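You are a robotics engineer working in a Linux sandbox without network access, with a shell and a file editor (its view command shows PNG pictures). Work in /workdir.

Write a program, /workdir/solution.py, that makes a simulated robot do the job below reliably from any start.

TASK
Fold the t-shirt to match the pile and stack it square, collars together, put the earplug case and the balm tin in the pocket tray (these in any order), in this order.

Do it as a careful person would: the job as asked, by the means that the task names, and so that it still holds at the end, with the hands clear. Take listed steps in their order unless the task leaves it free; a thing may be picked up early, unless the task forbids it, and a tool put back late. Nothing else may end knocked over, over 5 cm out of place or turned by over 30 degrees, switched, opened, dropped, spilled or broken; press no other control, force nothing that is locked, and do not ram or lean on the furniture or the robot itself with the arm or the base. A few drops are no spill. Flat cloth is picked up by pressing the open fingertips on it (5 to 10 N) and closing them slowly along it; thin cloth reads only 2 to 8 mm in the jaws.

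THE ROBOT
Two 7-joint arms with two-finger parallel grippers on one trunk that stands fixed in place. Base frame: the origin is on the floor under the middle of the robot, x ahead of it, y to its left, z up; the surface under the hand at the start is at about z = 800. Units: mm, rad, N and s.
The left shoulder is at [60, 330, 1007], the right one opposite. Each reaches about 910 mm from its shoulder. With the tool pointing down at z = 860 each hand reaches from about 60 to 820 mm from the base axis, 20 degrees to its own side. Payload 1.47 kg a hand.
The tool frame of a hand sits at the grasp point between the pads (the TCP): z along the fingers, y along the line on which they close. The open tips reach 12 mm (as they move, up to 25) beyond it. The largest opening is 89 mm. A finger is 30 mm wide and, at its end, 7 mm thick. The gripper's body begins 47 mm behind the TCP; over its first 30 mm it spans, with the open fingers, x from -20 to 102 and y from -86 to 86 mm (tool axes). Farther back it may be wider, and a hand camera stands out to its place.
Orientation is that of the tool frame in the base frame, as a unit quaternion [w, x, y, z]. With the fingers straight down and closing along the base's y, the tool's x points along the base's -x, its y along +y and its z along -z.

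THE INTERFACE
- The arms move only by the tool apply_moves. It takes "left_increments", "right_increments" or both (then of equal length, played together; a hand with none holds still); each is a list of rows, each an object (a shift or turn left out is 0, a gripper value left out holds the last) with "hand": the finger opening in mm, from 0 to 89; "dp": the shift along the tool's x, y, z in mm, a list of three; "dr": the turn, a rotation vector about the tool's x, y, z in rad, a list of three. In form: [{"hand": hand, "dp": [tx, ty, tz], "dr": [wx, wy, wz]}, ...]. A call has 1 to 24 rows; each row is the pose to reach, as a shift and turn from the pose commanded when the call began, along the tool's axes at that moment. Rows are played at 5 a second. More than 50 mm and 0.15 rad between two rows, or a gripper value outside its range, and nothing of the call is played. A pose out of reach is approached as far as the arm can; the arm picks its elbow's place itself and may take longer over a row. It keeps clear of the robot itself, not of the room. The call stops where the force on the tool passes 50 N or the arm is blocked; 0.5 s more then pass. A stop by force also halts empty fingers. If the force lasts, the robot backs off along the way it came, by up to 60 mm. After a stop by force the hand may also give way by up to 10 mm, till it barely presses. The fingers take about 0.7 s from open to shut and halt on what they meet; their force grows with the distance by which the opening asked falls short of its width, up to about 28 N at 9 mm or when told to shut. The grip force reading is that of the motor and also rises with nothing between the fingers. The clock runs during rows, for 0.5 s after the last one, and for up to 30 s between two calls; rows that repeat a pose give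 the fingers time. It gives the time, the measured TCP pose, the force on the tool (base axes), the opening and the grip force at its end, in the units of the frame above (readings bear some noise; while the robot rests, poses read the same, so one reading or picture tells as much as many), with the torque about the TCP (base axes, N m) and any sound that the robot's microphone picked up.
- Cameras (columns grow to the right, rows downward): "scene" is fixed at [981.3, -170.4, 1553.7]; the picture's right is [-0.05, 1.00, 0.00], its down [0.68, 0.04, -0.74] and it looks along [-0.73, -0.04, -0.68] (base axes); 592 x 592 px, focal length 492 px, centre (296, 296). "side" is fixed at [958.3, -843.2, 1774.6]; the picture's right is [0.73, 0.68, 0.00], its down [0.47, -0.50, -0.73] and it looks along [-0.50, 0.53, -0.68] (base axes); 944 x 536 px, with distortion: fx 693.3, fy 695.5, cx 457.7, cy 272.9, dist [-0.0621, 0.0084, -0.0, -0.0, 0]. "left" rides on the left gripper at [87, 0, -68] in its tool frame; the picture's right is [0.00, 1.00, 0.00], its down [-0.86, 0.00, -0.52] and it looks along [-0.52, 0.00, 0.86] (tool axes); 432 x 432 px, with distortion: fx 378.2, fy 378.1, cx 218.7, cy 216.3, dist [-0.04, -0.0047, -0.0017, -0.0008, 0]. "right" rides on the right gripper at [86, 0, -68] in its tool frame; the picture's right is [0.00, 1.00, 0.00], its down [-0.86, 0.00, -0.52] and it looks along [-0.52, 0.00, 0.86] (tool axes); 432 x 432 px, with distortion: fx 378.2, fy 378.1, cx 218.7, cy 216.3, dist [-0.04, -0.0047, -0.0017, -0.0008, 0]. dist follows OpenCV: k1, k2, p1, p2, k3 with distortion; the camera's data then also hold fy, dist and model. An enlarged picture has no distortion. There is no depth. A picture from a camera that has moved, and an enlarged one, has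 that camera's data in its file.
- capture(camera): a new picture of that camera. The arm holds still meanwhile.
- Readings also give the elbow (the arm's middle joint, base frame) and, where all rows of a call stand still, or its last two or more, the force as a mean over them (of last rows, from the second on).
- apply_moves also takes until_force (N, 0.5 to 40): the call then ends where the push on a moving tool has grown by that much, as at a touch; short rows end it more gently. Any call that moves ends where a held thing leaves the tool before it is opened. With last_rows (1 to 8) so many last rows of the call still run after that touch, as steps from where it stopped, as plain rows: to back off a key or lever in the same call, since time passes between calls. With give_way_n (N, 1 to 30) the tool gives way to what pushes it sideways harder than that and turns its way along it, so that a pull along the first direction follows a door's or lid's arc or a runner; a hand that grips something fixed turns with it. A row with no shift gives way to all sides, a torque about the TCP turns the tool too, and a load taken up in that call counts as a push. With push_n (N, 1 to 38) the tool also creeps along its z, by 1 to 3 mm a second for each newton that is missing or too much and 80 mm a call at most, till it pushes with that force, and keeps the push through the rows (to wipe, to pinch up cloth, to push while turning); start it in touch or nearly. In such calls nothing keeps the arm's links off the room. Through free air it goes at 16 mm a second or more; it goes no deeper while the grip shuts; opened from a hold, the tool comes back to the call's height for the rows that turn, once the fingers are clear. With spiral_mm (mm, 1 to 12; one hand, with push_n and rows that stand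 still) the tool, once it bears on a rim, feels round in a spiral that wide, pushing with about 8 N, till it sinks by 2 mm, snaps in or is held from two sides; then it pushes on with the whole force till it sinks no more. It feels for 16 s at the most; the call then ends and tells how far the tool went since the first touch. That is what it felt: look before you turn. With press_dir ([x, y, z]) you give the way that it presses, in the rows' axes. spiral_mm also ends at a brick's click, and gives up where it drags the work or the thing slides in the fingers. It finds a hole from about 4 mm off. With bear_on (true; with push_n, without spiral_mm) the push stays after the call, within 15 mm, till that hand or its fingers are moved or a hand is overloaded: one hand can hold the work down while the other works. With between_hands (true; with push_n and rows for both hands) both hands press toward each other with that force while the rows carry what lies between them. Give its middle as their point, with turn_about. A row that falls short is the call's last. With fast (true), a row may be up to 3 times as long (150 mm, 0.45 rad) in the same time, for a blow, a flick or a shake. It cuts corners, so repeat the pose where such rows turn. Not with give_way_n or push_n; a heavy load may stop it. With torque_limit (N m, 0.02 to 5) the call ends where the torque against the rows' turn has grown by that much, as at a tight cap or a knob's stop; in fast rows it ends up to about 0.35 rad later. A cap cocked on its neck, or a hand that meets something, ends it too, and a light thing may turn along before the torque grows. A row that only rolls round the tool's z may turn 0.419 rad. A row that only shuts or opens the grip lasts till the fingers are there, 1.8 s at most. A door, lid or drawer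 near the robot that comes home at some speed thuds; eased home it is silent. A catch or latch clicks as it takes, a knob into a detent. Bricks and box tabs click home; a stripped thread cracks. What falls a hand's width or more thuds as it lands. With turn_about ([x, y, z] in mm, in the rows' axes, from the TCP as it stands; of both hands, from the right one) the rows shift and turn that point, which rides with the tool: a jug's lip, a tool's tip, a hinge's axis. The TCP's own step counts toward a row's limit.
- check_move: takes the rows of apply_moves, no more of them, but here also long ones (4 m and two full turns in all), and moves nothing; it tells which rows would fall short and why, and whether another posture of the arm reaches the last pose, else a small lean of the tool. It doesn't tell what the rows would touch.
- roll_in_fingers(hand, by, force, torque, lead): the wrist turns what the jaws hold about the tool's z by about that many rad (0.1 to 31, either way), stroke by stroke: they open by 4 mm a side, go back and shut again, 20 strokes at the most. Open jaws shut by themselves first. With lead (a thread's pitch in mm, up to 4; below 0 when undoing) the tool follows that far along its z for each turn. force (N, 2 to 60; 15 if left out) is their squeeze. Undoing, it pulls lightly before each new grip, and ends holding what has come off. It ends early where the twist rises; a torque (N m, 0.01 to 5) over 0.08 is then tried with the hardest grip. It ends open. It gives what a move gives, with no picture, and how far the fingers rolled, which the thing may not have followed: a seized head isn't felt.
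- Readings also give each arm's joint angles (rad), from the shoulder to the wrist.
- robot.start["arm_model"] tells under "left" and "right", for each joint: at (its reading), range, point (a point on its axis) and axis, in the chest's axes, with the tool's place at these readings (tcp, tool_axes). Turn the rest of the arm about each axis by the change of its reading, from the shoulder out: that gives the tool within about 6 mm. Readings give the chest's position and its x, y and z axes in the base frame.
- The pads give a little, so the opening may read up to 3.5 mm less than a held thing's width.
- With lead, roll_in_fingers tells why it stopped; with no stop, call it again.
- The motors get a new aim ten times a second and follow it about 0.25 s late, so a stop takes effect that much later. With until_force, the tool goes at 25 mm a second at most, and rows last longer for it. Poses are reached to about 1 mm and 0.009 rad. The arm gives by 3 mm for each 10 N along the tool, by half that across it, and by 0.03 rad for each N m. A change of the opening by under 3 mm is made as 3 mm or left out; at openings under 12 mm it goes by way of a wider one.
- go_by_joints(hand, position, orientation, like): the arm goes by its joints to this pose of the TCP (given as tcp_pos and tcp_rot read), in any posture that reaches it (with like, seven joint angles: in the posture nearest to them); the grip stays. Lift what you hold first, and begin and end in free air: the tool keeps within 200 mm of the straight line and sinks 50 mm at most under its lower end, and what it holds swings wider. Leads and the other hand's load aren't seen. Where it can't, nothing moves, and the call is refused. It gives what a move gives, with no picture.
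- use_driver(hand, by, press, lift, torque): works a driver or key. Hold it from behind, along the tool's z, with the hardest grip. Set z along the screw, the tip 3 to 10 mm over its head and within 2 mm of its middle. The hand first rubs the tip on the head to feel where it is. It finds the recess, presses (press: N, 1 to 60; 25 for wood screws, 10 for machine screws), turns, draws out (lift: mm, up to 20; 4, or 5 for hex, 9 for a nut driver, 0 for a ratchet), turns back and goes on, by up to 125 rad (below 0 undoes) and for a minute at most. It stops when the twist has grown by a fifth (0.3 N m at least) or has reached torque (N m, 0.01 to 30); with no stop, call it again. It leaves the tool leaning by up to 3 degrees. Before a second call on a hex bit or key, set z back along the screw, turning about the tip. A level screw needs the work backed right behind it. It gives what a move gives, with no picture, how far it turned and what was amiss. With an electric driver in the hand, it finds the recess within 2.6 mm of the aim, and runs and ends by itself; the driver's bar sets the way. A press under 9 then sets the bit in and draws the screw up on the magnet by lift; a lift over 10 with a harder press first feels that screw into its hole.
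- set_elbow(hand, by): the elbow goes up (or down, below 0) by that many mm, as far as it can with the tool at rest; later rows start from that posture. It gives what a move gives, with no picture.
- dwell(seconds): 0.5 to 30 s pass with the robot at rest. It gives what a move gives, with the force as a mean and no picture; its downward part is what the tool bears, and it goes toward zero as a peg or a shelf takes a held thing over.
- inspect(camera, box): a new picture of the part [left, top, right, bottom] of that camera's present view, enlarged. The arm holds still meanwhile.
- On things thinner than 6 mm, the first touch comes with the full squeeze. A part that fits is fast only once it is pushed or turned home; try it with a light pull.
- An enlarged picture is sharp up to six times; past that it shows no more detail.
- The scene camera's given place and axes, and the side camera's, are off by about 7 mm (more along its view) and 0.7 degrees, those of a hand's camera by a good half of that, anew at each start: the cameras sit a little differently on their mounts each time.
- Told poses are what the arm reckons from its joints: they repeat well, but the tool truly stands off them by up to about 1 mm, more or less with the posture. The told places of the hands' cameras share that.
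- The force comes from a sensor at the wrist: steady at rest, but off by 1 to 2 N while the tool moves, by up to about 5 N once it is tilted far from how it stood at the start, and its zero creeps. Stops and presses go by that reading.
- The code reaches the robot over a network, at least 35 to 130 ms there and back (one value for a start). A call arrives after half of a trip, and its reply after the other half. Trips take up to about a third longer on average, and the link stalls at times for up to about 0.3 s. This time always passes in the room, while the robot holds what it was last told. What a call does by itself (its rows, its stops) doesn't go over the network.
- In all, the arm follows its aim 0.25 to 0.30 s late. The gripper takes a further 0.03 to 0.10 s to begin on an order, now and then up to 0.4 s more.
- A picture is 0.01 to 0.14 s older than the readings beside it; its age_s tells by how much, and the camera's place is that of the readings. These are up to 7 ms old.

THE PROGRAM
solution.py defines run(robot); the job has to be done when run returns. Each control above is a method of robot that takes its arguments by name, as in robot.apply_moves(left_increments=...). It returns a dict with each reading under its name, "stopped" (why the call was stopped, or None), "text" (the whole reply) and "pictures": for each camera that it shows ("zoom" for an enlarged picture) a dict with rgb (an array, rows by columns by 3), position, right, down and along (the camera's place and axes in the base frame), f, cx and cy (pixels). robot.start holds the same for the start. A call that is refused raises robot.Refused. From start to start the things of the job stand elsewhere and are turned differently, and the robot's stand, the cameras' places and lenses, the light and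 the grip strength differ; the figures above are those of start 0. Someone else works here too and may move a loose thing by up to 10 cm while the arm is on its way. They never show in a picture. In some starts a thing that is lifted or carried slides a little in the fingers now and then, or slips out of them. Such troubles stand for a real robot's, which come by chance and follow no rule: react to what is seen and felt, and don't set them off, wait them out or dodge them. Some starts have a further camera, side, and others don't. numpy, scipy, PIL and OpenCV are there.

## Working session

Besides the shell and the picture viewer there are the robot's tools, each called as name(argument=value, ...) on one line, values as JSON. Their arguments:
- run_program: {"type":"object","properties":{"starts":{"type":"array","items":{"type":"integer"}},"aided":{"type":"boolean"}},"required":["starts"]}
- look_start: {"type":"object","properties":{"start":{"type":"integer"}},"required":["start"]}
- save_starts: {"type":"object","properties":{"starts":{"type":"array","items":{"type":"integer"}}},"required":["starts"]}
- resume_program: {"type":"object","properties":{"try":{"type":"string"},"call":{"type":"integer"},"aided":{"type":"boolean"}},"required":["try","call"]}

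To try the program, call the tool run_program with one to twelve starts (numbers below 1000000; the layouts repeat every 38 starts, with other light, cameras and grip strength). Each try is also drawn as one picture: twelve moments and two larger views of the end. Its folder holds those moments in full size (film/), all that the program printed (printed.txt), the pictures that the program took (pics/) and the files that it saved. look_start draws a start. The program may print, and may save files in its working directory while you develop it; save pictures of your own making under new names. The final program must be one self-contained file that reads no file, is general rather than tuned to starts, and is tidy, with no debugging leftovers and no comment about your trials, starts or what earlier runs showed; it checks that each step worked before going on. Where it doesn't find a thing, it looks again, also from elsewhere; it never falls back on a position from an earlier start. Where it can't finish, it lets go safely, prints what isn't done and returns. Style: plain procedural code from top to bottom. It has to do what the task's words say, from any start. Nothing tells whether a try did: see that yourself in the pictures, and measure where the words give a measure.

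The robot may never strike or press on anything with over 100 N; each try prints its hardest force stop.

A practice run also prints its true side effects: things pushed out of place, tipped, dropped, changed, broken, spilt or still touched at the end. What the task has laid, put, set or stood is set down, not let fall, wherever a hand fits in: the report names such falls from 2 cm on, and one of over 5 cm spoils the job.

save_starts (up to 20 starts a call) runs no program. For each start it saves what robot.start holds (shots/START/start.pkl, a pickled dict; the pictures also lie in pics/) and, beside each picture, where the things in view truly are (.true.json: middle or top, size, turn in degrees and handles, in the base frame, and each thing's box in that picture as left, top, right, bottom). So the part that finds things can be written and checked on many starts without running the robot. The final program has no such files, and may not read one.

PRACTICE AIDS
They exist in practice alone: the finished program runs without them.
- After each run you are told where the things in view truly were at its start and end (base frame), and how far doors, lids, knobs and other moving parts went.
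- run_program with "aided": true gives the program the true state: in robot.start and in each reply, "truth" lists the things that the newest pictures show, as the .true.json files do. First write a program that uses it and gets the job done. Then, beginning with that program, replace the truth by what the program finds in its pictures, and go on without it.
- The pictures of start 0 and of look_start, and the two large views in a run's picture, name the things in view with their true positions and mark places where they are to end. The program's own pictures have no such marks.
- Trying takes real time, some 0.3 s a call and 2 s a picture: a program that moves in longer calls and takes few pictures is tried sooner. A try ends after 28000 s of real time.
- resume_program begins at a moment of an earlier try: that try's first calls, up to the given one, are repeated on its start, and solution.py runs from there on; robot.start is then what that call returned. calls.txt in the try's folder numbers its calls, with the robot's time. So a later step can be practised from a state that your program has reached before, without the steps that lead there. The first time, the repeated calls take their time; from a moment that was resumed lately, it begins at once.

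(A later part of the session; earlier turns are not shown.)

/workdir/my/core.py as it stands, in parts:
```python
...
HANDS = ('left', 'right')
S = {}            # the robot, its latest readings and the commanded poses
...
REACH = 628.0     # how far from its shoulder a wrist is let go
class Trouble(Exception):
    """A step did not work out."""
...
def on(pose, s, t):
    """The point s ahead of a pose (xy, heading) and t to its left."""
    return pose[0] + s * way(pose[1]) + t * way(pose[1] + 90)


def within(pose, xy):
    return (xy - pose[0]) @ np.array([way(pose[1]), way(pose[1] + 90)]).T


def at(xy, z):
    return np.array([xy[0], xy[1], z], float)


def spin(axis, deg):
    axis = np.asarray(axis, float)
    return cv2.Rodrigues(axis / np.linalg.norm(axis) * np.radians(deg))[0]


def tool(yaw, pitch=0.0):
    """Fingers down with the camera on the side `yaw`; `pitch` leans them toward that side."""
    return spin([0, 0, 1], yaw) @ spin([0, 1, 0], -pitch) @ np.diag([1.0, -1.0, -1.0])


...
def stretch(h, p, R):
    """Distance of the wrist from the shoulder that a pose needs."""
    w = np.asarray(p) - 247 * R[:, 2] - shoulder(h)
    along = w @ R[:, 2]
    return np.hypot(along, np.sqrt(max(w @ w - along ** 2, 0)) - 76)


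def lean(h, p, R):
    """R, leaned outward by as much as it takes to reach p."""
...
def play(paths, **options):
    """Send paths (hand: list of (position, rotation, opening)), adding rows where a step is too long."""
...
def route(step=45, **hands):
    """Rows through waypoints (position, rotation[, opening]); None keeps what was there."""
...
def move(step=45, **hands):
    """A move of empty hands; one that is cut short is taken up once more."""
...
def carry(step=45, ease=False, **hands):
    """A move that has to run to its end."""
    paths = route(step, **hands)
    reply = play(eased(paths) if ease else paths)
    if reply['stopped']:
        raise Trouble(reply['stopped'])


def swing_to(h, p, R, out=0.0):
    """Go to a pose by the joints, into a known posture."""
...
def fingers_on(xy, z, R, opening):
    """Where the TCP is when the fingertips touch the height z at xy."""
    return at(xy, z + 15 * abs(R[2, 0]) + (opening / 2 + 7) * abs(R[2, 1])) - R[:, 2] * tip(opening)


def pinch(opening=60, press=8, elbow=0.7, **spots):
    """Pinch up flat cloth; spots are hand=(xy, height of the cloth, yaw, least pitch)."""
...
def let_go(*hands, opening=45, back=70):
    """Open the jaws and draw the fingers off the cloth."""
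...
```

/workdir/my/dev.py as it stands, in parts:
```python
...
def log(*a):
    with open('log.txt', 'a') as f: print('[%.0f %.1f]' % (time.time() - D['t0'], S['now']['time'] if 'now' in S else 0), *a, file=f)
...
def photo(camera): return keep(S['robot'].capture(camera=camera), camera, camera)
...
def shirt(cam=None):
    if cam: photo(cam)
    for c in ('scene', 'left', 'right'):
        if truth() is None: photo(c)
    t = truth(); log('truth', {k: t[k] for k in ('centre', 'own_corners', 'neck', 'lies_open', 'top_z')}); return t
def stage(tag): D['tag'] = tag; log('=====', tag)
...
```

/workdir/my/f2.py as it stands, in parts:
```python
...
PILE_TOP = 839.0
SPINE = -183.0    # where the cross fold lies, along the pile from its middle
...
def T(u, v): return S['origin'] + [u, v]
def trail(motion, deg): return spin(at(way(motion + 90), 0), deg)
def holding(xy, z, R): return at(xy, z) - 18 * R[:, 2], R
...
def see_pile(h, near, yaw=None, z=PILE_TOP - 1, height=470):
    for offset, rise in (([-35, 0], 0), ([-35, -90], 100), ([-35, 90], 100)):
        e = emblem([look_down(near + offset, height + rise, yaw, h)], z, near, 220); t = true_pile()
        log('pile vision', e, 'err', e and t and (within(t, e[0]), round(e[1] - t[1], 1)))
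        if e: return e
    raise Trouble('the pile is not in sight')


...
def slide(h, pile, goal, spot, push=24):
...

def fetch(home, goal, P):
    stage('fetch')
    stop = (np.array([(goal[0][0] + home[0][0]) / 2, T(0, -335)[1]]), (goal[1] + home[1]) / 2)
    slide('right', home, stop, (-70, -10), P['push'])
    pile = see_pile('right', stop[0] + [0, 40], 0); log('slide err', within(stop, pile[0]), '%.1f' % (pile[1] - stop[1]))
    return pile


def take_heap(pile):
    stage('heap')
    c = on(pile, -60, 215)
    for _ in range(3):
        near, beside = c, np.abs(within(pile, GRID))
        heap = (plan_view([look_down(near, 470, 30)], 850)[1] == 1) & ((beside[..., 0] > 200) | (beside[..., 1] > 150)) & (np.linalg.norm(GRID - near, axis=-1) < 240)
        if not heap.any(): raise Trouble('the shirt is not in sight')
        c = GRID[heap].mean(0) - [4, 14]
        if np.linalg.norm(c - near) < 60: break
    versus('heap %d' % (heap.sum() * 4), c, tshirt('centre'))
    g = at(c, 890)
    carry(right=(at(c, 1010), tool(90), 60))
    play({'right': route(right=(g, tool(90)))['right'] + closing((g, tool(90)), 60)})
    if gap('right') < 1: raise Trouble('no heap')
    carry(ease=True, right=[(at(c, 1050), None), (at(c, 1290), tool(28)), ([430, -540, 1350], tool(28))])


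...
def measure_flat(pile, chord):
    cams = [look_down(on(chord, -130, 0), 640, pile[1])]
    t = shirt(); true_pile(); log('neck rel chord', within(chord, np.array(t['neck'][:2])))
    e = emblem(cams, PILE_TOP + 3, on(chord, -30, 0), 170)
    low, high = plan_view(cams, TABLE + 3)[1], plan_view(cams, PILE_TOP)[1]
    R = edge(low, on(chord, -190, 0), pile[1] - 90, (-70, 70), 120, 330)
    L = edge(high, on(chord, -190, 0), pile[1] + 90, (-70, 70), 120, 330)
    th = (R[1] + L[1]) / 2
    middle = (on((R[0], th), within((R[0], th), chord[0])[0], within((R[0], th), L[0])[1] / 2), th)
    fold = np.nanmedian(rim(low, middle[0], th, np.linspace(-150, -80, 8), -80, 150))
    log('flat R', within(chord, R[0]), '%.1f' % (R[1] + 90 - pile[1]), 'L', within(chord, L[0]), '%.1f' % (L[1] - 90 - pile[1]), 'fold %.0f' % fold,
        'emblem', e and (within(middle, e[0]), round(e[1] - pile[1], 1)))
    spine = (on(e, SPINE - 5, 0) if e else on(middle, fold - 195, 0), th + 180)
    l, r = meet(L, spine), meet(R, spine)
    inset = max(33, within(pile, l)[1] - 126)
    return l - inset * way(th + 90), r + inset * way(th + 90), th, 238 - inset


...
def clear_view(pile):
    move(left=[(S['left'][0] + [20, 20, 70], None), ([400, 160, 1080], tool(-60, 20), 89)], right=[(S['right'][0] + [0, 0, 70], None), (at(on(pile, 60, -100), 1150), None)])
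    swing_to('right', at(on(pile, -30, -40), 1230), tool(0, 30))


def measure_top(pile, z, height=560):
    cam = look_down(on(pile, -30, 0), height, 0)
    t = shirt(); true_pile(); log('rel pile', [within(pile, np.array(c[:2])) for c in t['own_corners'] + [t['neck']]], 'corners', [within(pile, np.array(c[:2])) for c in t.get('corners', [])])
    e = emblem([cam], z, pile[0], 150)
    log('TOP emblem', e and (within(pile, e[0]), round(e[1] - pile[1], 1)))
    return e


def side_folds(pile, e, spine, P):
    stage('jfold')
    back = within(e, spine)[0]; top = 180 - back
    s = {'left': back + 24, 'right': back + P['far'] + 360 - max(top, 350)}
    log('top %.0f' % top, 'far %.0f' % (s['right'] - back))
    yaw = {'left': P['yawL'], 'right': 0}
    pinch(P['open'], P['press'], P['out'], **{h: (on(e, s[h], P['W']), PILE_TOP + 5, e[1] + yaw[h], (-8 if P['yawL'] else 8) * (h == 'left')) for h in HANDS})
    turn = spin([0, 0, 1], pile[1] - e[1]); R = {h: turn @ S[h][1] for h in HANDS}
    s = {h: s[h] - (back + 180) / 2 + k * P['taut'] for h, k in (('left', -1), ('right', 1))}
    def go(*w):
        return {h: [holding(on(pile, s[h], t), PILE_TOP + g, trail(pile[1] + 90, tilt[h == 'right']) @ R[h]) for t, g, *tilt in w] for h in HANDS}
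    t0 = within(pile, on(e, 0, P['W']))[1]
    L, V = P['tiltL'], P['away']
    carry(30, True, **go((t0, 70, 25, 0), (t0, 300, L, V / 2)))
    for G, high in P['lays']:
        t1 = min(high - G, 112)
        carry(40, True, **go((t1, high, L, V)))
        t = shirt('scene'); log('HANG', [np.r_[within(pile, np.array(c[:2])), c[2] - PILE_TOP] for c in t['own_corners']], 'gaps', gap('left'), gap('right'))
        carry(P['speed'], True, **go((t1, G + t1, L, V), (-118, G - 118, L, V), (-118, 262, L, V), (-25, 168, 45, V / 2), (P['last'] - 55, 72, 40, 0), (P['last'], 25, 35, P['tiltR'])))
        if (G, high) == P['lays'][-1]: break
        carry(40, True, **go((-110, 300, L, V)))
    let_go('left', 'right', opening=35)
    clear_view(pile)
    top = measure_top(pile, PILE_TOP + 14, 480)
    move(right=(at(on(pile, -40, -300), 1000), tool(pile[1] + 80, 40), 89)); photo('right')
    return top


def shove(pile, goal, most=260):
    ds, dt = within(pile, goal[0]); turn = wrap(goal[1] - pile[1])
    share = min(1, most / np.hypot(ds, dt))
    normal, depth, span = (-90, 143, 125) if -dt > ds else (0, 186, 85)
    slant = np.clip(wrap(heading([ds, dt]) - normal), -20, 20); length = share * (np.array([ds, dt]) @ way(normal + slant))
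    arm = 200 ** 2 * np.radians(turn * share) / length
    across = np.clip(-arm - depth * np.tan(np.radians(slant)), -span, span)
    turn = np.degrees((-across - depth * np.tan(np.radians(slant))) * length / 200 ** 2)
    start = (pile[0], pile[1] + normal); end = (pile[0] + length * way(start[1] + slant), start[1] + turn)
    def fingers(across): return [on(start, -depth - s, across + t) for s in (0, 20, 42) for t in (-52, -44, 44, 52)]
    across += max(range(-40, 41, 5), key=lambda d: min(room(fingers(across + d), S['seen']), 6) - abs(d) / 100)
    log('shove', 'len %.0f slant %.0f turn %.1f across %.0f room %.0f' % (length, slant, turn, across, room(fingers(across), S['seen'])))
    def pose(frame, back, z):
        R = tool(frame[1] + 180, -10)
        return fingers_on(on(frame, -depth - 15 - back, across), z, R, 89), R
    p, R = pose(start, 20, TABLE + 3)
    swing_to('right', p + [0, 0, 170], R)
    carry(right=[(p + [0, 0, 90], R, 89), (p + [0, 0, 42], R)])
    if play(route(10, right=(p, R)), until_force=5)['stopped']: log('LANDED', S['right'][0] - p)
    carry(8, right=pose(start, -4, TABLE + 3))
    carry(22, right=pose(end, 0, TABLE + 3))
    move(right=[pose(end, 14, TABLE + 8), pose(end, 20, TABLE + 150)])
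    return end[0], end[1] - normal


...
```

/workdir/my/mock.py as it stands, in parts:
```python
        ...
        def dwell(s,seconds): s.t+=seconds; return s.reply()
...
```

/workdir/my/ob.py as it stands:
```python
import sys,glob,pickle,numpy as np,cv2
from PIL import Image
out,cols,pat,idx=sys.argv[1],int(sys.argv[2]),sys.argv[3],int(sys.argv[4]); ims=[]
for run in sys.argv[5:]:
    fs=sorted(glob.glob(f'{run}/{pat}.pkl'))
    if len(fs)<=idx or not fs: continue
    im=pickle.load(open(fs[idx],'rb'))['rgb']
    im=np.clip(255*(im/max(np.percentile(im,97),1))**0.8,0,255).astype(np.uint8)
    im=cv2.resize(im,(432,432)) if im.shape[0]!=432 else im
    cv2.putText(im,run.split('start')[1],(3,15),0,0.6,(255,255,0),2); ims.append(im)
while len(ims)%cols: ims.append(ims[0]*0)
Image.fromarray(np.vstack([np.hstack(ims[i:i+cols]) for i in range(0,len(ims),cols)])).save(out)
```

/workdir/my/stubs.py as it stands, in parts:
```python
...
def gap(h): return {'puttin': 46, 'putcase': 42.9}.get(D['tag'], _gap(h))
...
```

View /workdir/my/v2.png

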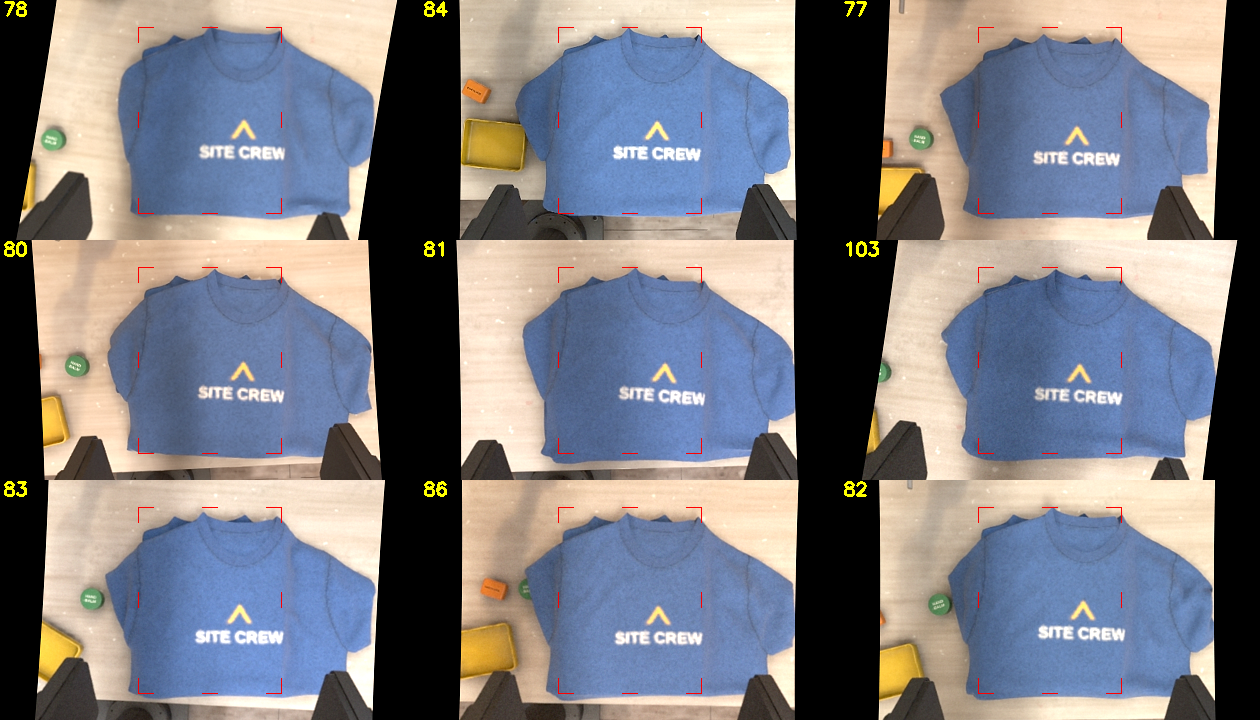

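```bash
cd /workdir; ls runs | tr '\n' ' ' | cut -c1-3000 | sed 's/_start/_/g'; echo; which gcc cc g++ clang tcc; for k in 77 78 80 81 82 83 84 85 86 87 103; do echo "$k $(grep -h 'top .* far' runs/018_start$k/log.txt | cut -d']' -f2) $(grep -h HANG runs/018_start$k/log.txt | cut -d']' -f2- | sed 's/array//g')"; sed -n '/jfold/,$p' runs/018_start$k/log.txt | grep -A1 missing | tail -1 | cut -d']' -f2- ; done; python3 my/ob.py my/v.png 3 'p*_jfold_scene' 0 runs/018_start{78,83,86}
```

```text
002_1 004_0 005_0 006_0 007_0 007_21 007_33 008_0 008_12 008_14 008_17 008_2 008_21 008_27 008_31 008_4 008_8 009_12 010_12 011_38 011_39 011_40 011_42 011_46 011_47 011_50 011_52 011_59 011_62 012_118 012_42 012_80 013_13 013_46 013_8 014_103 014_76 014_77 014_78 014_81 014_82 014_84 014_85 014_86 014_87 015_103 015_76 015_77 015_78 015_81 015_82 015_84 015_85 015_86 015_87 016_103 016_76 016_77 016_78 016_80 016_81 016_82 016_83 016_84 016_85 016_86 016_87 017_103 017_76 017_77 017_78 017_80 017_81 017_82 017_83 017_84 017_85 017_86 017_87 018_103 018_76 018_77 018_78 018_80 018_81 018_82 018_83 018_84 018_85 018_86 018_87 

77  top 350 far 290  HANG [([108., 121., 475.]), ([ 72., 163., 207.]), ([37., 61., 90.]), ([ 57., 139., 401.])] gaps 4.4 5.2
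     l[ 367. -228.  870.] F[1. 0. 5.] g4.8 r[ 638. -216.  868.] F[1. 0. 4.] g5.2 
78  top 364 far 261  HANG [([ 95., 122., 491.]), ([100., 125., 211.]), ([ 55., 101.,  95.]), ([ 51., 142., 403.])] gaps 4.8 7.5
     l[ 348. -242.  869.] F[0. 1. 7.] g4.8 r[ 587. -209.  869.] F[ 1. -1.  6.] g8.8 
80  top 358 far 282  HANG [([ 63.,  64., 404.]), ([ 39., 114., 133.]), ([ 4.,  5., 28.]), ([ 39.,  96., 339.])] gaps 6.0 4.3
     l[ 391. -162.  870.] F[-1.  0.  7.] g6.9 r[ 653. -184.  868.] F[-0. -2.  8.] g5.2 
81  top 359 far 266  HANG [([ 51., 102., 447.]), ([ 69., 148., 222.]), ([33., 57., 90.]), ([ 60., 145., 397.])] gaps 4.8 4.8
     l[ 383. -235.  871.] F[ 0. -0.  7.] g6.0 r[ 628. -252.  867.] F[ 0. -0.  7.] g5.2 
82  top 364 far 261  HANG [([ 77.,  47., 403.]), ([ 18., 127., 146.]), ([  7., -16.,  27.]), ([ 56.,  74., 330.])] gaps 4.5 4.8
     l[ 355. -259.  870.] F[-0. -1.  6.] g5.9 r[ 598. -261.  868.] F[ 0. -0.  7.] g5.6 
83  top 355 far 270  HANG [([-237.,   96.,  257.]), ([-94.,  95.,  86.]), ([31., 54., 90.]), ([ 54., 118., 395.])] gaps 3.6 5.5
     l[ 366. -235.  870.] F[0. 0. 8.] g5.1 r[ 615. -218.  869.] F[ 0. -1.  7.] g6.1 
84  top 359 far 281  HANG [([ 93., 114., 478.]), ([ 89., 117., 211.]), ([14., 55., 96.]), ([ 49., 132., 416.])] gaps 6.7 4.8
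     l[ 375. -260.  869.] F[-0. -0.  7.] g7.6 r[ 635. -262.  868.] F[ 0. -0.  7.] g5.9 
85  top 368 far 242  HANG [([ 73., 114., 460.]), ([ 50., 167., 218.]), ([34., 83., 89.]), ([ 25., 168., 418.])] gaps 2.8 5.2
     l[ 398. -179.  870.] F[ 1. -1.  4.] g3.6 r[ 619. -187.  868.] F[1. 1. 6.] g5.2 
86  top 351 far 299  HANG [([-214.,  111.,  260.]), ([-74.,  86., 102.]), ([12., 64., 81.]), ([ 44., 126., 411.])] gaps 3.7 3.7
     l[ 319. -278.  870.] F[ 0. -0.  6.] g6.9 r[ 601. -271.  867.] F[ 1. -2.  8.] g3.9 
87  top 359 far 251  HANG [([ 78., 101., 459.]), ([106., 106., 230.]), ([24., 47., 93.]), ([ 56., 122., 430.])] gaps 4.3 5.9
     l[ 353. -280.  870.] F[ 0. -1.  4.] g5.1 r[ 584. -291.  869.] F[-1. -1.  7.] g6.6 
103  top 356 far 269  HANG [([ 83., 122., 460.]), ([ 41., 179., 223.]), ([30., 78., 87.]), ([ 58., 144., 405.])] gaps 4.4 4.8
     l[ 357. -212.  870.] F[ 1. -2.  5.] g4.4 r[ 604. -188.  868.] F[ 1. -1.  6.] g5.5 which: no gcc in (/usr/local/sbin:/usr/local/bin:/usr/sbin:/usr/bin:/sbin:/bin)
which: no cc in (/usr/local/sbin:/usr/local/bin:/usr/sbin:/usr/bin:/sbin:/bin)
which: no g++ in (/usr/local/sbin:/usr/local/bin:/usr/sbin:/usr/bin:/sbin:/bin)
which: no clang in (/usr/local/sbin:/usr/local/bin:/usr/sbin:/usr/bin:/sbin:/bin)
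which: no tcc in (/usr/local/sbin:/usr/local/bin:/usr/sbin:/usr/bin:/sbin:/bin)
```

View /workdir/my/v.png

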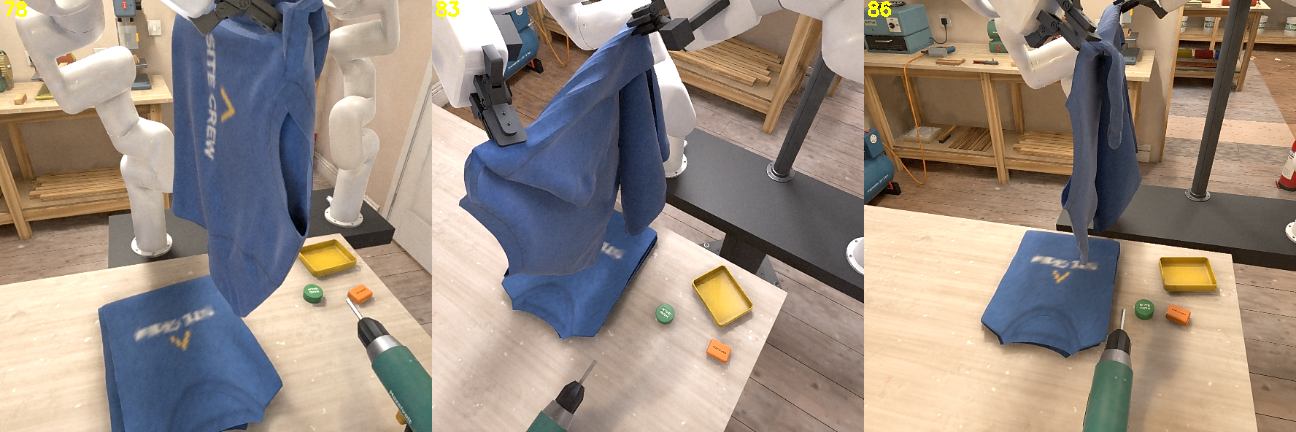

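```bash
cd /workdir; python3 - <<'E'
s=open('my/f2.py').read()
a=s.index('def side_folds'); b=s.index('def shove')
s=s[:a]+'''def report(pile, tag):
    t = shirt('scene'); log(tag, 'top_z', t['top_z'], 'corners', [np.r_[within(pile, np.array(c[:2])), c[2] - PILE_TOP] for c in t['corners']], 'own', [np.r_[within(pile, np.array(c[:2])), c[2] - PILE_TOP] for c in t['own_corners']], 'gaps', gap('left'), gap('right'))


def side_folds(pile, e, spine, P):
    stage('jfold')
    back = within(e, spine)[0]; top = 180 - back
    s = {'left': back + P['near'], 'right': back + P['far'] + 352 - max(top, 345)}
    log('top %.0f' % top, 'far %.0f' % (s['right'] - back))
    pinch(P['open'], P['press'], P['out'], **{h: (on(e, s[h], P['W']), PILE_TOP + 5, e[1], 8 * (h == 'left')) for h in HANDS})
    turn = spin([0, 0, 1], pile[1] - e[1]); R = {h: turn @ S[h][1] for h in HANDS}
    s = {h: s[h] - (back + 180) / 2 + k * P['taut'] + P['shift'] for h, k in (('left', -1), ('right', 1))}
    def pose(h, t, g, tilt): return holding(on(pile, s[h], t), PILE_TOP + g, trail(pile[1] + 90, tilt) @ R[h])
    def go(*w): return {h: [pose(h, x[k], g, tilt[k]) for x, g, tilt in w] for k, h in enumerate(HANDS)}
    t0 = within(pile, on(e, 0, P['W']))[1]
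    L, V, K = P['tiltL'], P['away'], 143
    carry(30, True, **go(((t0, t0), 70, (25, 0)), ((t0, t0), 300, (L, V / 2))))
    for n, (G, over) in enumerate(P['lays']):
        high = P['high']; t1 = high - G; apex, mid = (K - G) / 2 - over, (K + G) / 2
        for limit in np.arange(apex, -90, 3):
            p, Q = pose('left', limit, mid, L)
            if stretch('left', p, lean('left', p, Q)) <= REACH + 1: break
        log('G', G, 'apex', apex, 'left limit', limit)
        carry(40, True, **go(((t1, t1), high, (L, V))))
        if n == 0: report(pile, 'HANG')
        knee = max(G + limit, mid + 12)
        carry(P['speed'], True, **go(((limit, min(limit, knee - G - over * 0.8)), knee, (L, V)), ((limit, apex), mid, (L, V))))
        knee = min(K - limit, mid - 20); a, b = P['last']
        carry(P['speed'], True, **go(((K - knee, K - knee), knee, (L, V)), ((-25, -25), 168, (45, V / 2)), ((a - 55, b - 55), 72, (40, 0)), ((a, b), 25, (35, P['tiltR']))))
        report(pile, 'LAID %d %d' % (G, over))
        if n == len(P['lays']) - 1: break
        carry(40, True, **go(((0, 0), 220, (45, V / 2)), ((-30, -30), 330, (L, V))))
    let_go('left', 'right', opening=35)
    clear_view(pile)
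    top = measure_top(pile, PILE_TOP + 14, 480); report(pile, 'FREE')
    move(right=(at(on(pile, -40, -260), 1020), tool(pile[1] + 80, 50), 89)); photo('right')
    if P['pat']:
        for spot in ((-150, -95),):
            R = tool(pile[1] + 90, 0); p = fingers_on(on(pile, *spot), PILE_TOP + 14, R, 50)
            swing_to('right', p + [0, 0, 200], R)
            carry(right=(p + [0, 0, 60], R, 50)); play(route(8, right=(p - [0, 0, 10], R)), until_force=14); log('pat z', S['right'][0][2] - p[2] + 14)
            S['robot'].dwell(seconds=2); carry(20, right=(p + [0, 0, 90], R))
        move(right=(at(on(pile, -40, -260), 1020), tool(pile[1] + 80, 50), 89)); photo('right'); report(pile, 'PATTED')
    return top


'''+s[b:]
s=s.replace("spine = (on(e, SPINE - 5, 0) if e else on(middle, fold - 195, 0), th + 180)","spine = (on(e, SPINE + 3, 0) if e else on(middle, fold - 187, 0), th + 180)")
a=s.index('def fetch'); b=s.index('def take_heap')
s=s[:a]+'''def fetch(home, goal, P):
    stage('fetch')
    stop, pile = (np.array([(goal[0][0] + home[0][0]) / 2, T(0, -335)[1]]), (goal[1] + home[1]) / 2), home
    for push in (P['push'], 26, 24):
        slide('right', pile, stop, (-70, -10), push)
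        pile = see_pile('right', S['right'][0][:2] + [70, 20], 0); log('slide err', within(stop, pile[0]), '%.1f' % (pile[1] - stop[1]))
        if np.linalg.norm(pile[0] - stop[0]) < 50: return pile
    raise Trouble('the pile does not slide')


'''+s[b:]
a=s.index('BASE ='); b=s.index('def run')
s=s[:a]+'''BASE = dict(end=130, push=32, tilt=15, open=80, press=8, W=145, near=24, far=278, last=(132, 120), taut=1, shift=2, tiltR=4, tiltL=62, away=-40, out=0.9, speed=30, high=550, home=False, pat=False)
A, B, C, D_, E_, F_ = (420, 15), (435, 15), (450, 15), (435, 0), (420, 35), (450, 0)
VAR = {76: dict(lays=(A, C, B)), 77: dict(lays=(B, C, A), pat=True), 78: dict(lays=(A, B, C)), 80: dict(lays=(E_, B, D_), open=89), 81: dict(lays=(F_, B, E_)), 82: dict(lays=(A, D_, F_), open=89, pat=True),
       83: dict(lays=(B,), pat=True), 84: dict(lays=(C,), open=89, pat=True), 85: dict(lays=(A,), open=89), 86: dict(lays=(B,), near=36, open=89), 87: dict(lays=(B,), away=-25, pat=True), 103: dict(lays=(D_,), press=11)}
'''+s[b:]
open('my/f2.py','w').write(s)
E
cat my/core.py my/dev.py my/things.py my/f2.py > solution.py; cat my/mock.py | head -90; cat my/stubs.py
```

```text
import warnings; warnings.simplefilter('ignore')
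import sys, os, pickle, numpy as np, cv2, shutil
from scipy.spatial.transform import Rotation
src=open(sys.argv[1]).read()
F={}; exec(open('/workdir/my/arm.py').read(),F)
X=np.array([75,75,72,56,40,53,46,45,51,27,73,52,37,20,16,-23,30.])
def one(k):
    G={}; d=f'/tmp/mock/m_start{k}'; shutil.rmtree(d,ignore_errors=True); os.makedirs(d); os.chdir(d); exec(src,G)
    st=pickle.load(open(f'/workdir/shots/{k%38}/start.pkl','rb')); S=G['S']; way=G['way']; F['load_arms'](st)
    o=np.array(G['DRILL'][k%38])-[480.,0]
    ik=F['ik']
    class R:
        class Refused(Exception): pass
        def __init__(s):
            s.start=st; s.t=0; s.pose={}; s.gap={'left':89,'right':89}; s.q={}; s.worst={}; s.floor=806
            for h in ('left','right'):
                q=st[h+'_tcp_rot']; s.pose[h]=(np.array(st[h+'_tcp_pos']),Rotation.from_quat([*q[1:],q[0]]).as_matrix()); s.q[h]=np.array(st[h+'_joint angles'])
        def reply(s,stop=None):
            r={'time':s.t,'stopped':stop,'text':''}
            for h,(p,Rm) in s.pose.items():
                q=Rotation.from_matrix(Rm).as_quat(); low=(p+Rm[:,2]*G['tip'](s.gap[h]))[2]-15*abs(Rm[2,0])
                floor=802 if G['D'].get('tag')=='home' else 846 if G['D'].get('tag','')[:4] in ('tuck','jfol') or (h=='left' and G['D'].get('tag')=='lay2') else 806
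                r.update({h+'_tcp_pos':p.tolist(),h+'_tcp_rot':[q[3],*q[:3]],h+'_force':[0,0,max(0,floor-low)*3],h+'_finger_gap':max(s.gap[h],4),h+'_grip_force':0,h+'_joint angles':s.q[h].tolist()})
            return r
        def warn(s,key,v,msg):
            key=(G['D'].get('tag'),key)
            if key not in s.worst or v>s.worst[key][0]: s.worst[key]=(v,msg)
        def check(s):
            fr={h:F['frames'](h,s.q[h]) for h in s.q}; H={}
            for h,(p,Rm) in s.pose.items():
                x=G['stretch'](h,p,Rm)
                if x>640: s.warn('reach '+h,x,'%.0f at %s'%(x,p.round()))
                er=np.linalg.norm(fr[h]['T']-p)
                if er>9: s.warn('err '+h,er,'%.0f at %s'%(er,p.round()))
                lim=F['S']['arm'][h]['limits']; m=np.minimum(s.q[h]-lim[:,0],lim[:,1]-s.q[h])
                if m.min()<0.05: s.warn('limit '+h,-m.min(),'j%d %.2f at %s'%(m.argmin()+1,s.q[h][m.argmin()],p.round()))
                w=45+s.gap[h]/2; loc=[[a,b,c] for a in (-20,20) for b in (-w,0,w) for c in (-47,-77,-110)]+[[a,b,c] for a in (50,102) for b in (-25,25) for c in (-55,-85,-115)]+[[a,b,c] for a in (-45,45) for b in (-45,45) for c in (-160,-210,-260)]+[[0,0,0],[0,0,20]]
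                P=p+np.array(loc)@Rm.T; H[h]=P
                u=P[:,0]-o[0]; v=P[:,1]-o[1]; rad=np.where(u<480,4,35)
                dd=np.hypot(np.hypot(v,P[:,2]-1007)-rad,np.maximum(430-u,0)); dd=np.minimum(dd,np.sqrt(np.maximum(545-u,0)**2+np.maximum(abs(v)-38,0)**2+np.maximum(P[:,2]-1000,0)**2))
                if dd.min()<40: s.warn('drill '+h,-dd.min(),'%.0f at %s'%(dd.min(),p.round()))
                if P[:-2,2].min()<830: s.warn('table '+h,-P[:-2,2].min(),'%.0f at %s'%(P[:-2,2].min(),p.round()))
                C,r=F['caps'](fr[h],X); low=(C[3:7,:,2].min(1)-r[3:7]).min()
                if low<860: s.warn('link low '+h,-low,'%.0f at %s'%(low,p.round()))
                own=F['clear'](fr[h],fr[h],X)[6:,:2].min()
                if own<25: s.warn('own base '+h,-own,'%.0f at %s'%(own,p.round()))
            D=F['clear'](fr['left'],fr['right'],X); i,j=np.unravel_index(D.argmin(),D.shape)
            if D.min()<35: s.warn('arms',-D.min(),'%.0f %s-%s at %s %s q %s'%(D.min(),F['NAMES'][i],F['NAMES'][j],s.pose['left'][0].round(),s.pose['right'][0].round(),s.q['right'].round(1).tolist()))
            hh=np.linalg.norm(H['left'][:,None]-H['right'][None],axis=-1).min()
            if hh<50: s.warn('hands',-hh,'%.0f at %s %s'%(hh,s.pose['left'][0].round(),s.pose['right'][0].round()))
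        def apply_moves(s,**kw):
            base=dict(s.pose); n=0; stop=None
            for i in range(max(len(v) for k,v in kw.items() if k.endswith('increments'))):
                for h in ('left','right'):
                    if h+'_increments' not in kw: continue
                    rows=kw[h+'_increments']; assert len(rows)<=24; r=rows[i]; p0,R0=base[h]
                    p=p0+R0@r['dp']; Rm=R0@Rotation.from_rotvec(r['dr']).as_matrix()
                    assert np.linalg.norm(p-s.pose[h][0])<=50 and G['angle_between'](Rm,s.pose[h][1])<=0.15
                    s.pose[h]=(p,Rm); s.gap[h]=r.get('hand',s.gap[h]); assert 0<=s.gap[h]<=89
                    s.q[h]=ik(h,s.q[h],p,Rm,4)
                s.t+=0.2; s.check()
                if 'until_force' in kw and G['D']['tag'] in ('spread','lay2') and np.linalg.norm(s.pose['left'][0]-s.pose['right'][0])>(708 if G['D']['tag']=='spread' else 414): stop='touch'; break
            s.t+=0.6; return s.reply(stop)
        def go_by_joints(s,hand,position,orientation,like=None):
            s.pose[hand]=(np.array(position),Rotation.from_quat([*orientation[1:],orientation[0]]).as_matrix()); s.q[hand]=ik(hand,np.array(like),*s.pose[hand],20); s.t+=3; s.check(); return s.reply()
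        def dwell(s,seconds): s.t+=seconds; return s.reply()
        def capture(s,camera):
            cam=dict(st['pictures'][camera]); T={'name':'blue crew t-shirt','centre':[o[0]+200,o[1]-450,845],'neck':[0,0,0],'lies_open':0,'top_z':943}
            m=s.pose['right'][0]; T['own_corners']=[(m+[3,87,-385]).tolist()]*4
            if G['D'].get('tag')=='layB': T['own_corners']=[[m[0]+60,m[1],802]]*4
            if camera in s.pose:
                p,Rm=s.pose[camera]; cam.update(position=p+Rm@[87,0,-68],right=Rm@[0,1,0],down=Rm@[-.857,0,-.515],along=Rm@[-.515,0,.857])
                cam['rgb']=np.full((432,432,3),(170,140,110),np.uint8)
            return {'pictures':{camera:cam},'truth':[T],'stopped':None,'text':''}
    r=R()
    exec(open('/workdir/my/stubs.py').read(),G)
    try: G['run'](r)
    except SystemExit: pass
    L=open('log.txt').read()
    print(k,G['DRILL'][k%38],'t=%.0f'%r.t,L[L.index('home'):].split('\n')[0] if 'home' in L else '',*[f'\n   {a} {b[1]}' for a,b in r.worst.items()], L[L.index('Traceback'):] if 'Traceback' in L else '', L[L.index('TROUBLE'):][:100] if 'TROUBLE' in L else '',flush=True)
for k in sys.argv[2:]: one(int(k))
_n = [0]
_rng = np.random.default_rng(start_no())
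_o = np.array(DRILL[start_no() % 38]) - [480., 0]
_home = (_o + [251 + _rng.uniform(-25, 25), -685 + _rng.uniform(-25, 25)], _rng.uniform(-14, 14))
_things = {'tray': (_o + [_rng.uniform(73, 123), _rng.uniform(100, 160)], -90 + _rng.uniform(-15, 15)), 'tin': (_o + [_rng.uniform(200, 254), _rng.uniform(17, 82)], 0.), 'case': (_o + [_rng.uniform(187, 253), _rng.uniform(115, 180)], -90 + _rng.uniform(-25, 25))}
def true_pile(): return None
def find(name, cam): return _things[name]
def table_corner(cam, tray): return _o + [0, 252]
_sd = set_down
def set_down(xy, R, floor):
    _sd(xy, R, floor); _things[D['tag'][3:]] = (xy, 0.); return True
_gap = gap
def gap(h): return {'puttin': 46, 'putcase': 42.9}.get(D['tag'], _gap(h))
def emblem(cams, z, near, radius=0):
    g = work_place(_home)
    if D['tag'] == 'survey': return _home
    if D['tag'] == 'fetch': return near - [0, 50], g[1] - 5
    if D['tag'] == 'place': return g
    return None
def plan_view(cams, z):
    c = np.zeros(GRID.shape[:2], np.int8)
    if D['tag'] == 'heap': c[np.linalg.norm(GRID - _o - [170, -140], axis=-1) < 100] = 1
    return None, c
def hanging_corner(cam): return np.zeros(2)
def measure_flat(pile, chord):
    look_down(on(chord, -130, 0), 640, pile[1])
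    return on(chord, -155, 205), on(chord, -155, -200), pile[1], 205
if os.environ.get('ONLY'):
    def run(robot):
        begin(robot); P = {**BASE, **eval(os.environ['ONLY'])}; S['origin'] = _o; pile = work_place(_home); log('home', pile[0] - _o, pile[1])
        swing_to('left', [400, 160, 1080], tool(-60, 20)); swing_to('right', at(on(pile, -30, -40), 1230), tool(0, 30))
        side_folds(pile, (on(pile, 0, -60), pile[1]), on(pile, SPINE, -60), P)
```

```bash
cd /workdir; sed -i "s/'neck':\[0,0,0\],/'neck':[0,0,0],'corners':[[0,0,0]],/" my/mock.py; sed -i "s/if D\['tag'\] == 'fetch': return near - \[0, 50\], g\[1\] - 5/if D['tag'] == 'fetch': return np.array([(g[0][0] + _home[0][0]) \/ 2, _o[1] - 340]), g[1] - 5/" my/stubs.py; (python3 my/mock.py solution.py 76 77 84 > /tmp/a.txt &  python3 my/mock.py solution.py 86 87 82 > /tmp/b.txt; wait); cat /tmp/a.txt /tmp/b.txt | cut -c1-200; grep -h 'left limit' /tmp/mock/m_start{76,77,84,86,87,82}/log.txt
```

```text
76 (737, -40) t=215 home': False, 'pat': False, 'lays': ((420, 15), (450, 15), (435, 15))}  
77 (737, -90) t=227 home': False, 'pat': True, 'lays': ((435, 15), (450, 15), (420, 15))}  
84 (837, -190) t=197 home': False, 'pat': True, 'lays': ((450, 15),)}  
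86 (737, -190) t=195 home': False, 'pat': False, 'lays': ((435, 15),)} 
   ('jfold', 'arms') 35 j7-fore2 at [ 358. -282.  913.] [ 590. -295.  911.] q [-0.8, 0.4, 0.9, 1.9, -0.4, 1.1, 0.4] 
   ('jfold', 'drill right') 38 at [ 597. -257.  907.]  
87 (787, -190) t=206 home': False, 'pat': True, 'lays': ((435, 15),)} 
   ('jfold', 'arms') 29 j7-fore2 at [ 341. -285.  916.] [ 586. -285.  914.] q [-0.6, 0.3, 0.8, 1.9, -0.3, 1.0, 0.3]  
82 (737, -140) t=236 home': False, 'pat': True, 'lays': ((420, 15), (435, 0), (450, 0))}  
[7 162.6] G 420 apex -153.5 left limit -153.5
[8 177.2] G 450 apex -168.5 left limit -168.5
[8 192.0] G 435 apex -161.0 left limit -161.0
[7 162.4] G 435 apex -161.0 left limit -161.0
[7 177.0] G 450 apex -168.5 left limit -165.5
[8 191.8] G 420 apex -153.5 left limit -153.5
[7 162.0] G 450 apex -168.5 left limit -144.5
[7 172.2] G 435 apex -161.0 left limit -146.0
[7 170.6] G 435 apex -161.0 left limit -146.0
[7 171.6] G 420 apex -153.5 left limit -153.5
[8 186.2] G 435 apex -146.0 left limit -146.0
[8 200.6] G 450 apex -153.5 left limit -153.5
```

```bash
cd /workdir; python3 - <<'E'
s=open('my/f2.py').read()
s=s.replace("""        knee = max(G + limit, mid + 12)
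        carry(P['speed'], True, **go(((limit, min(limit, knee - G - over * 0.8)), knee, (L, V)), ((limit, apex), mid, (L, V))))
        knee = min(K - limit, mid - 20); a, b = P['last']
""","""        carry(P['speed'], True, **go(((345 - G, 345 - G), 345, (L, V)), ((limit, apex), mid, (L, V))))
        knee = mid - 28; a, b = P['last']
""")
open('my/f2.py','w').write(s)
E
cat my/core.py my/dev.py my/things.py my/f2.py > solution.py; (python3 my/mock.py solution.py 78 80 81 > /tmp/a.txt &  python3 my/mock.py solution.py 83 85 103 > /tmp/b.txt; wait); cat /tmp/a.txt /tmp/b.txt | cut -c1-200
```

```text
78 (687, -40) t=214 home': False, 'pat': False, 'lays': ((420, 15), (435, 15), (450, 15))} 
   ('jfold', 'arms') 31 j7-fore2 at [ 350. -246.  916.] [ 592. -208.  914.] q [-0.6, 0.4, 0.9, 1.8, -0.4, 1.1, 0.3]  
80 (787, -40) t=224 home': False, 'pat': False, 'lays': ((420, 35), (435, 15), (435, 0))}  
81 (787, 10) t=215 home': False, 'pat': False, 'lays': ((450, 0), (435, 15), (420, 35))}  
83 (787, -90) t=207 home': False, 'pat': True, 'lays': ((435, 15),)}  
85 (837, -40) t=192 home': False, 'pat': False, 'lays': ((420, 15),)}  
103 (687, 10) t=185 home': False, 'pat': False, 'lays': ((435, 0),)} 
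   ('jfold', 'arms') 29 j7-fore2 at [ 350. -231.  916.] [ 592. -193.  914.] q [-0.4, 0.4, 0.8, 1.8, -0.3, 1.1, 0.3]  
```

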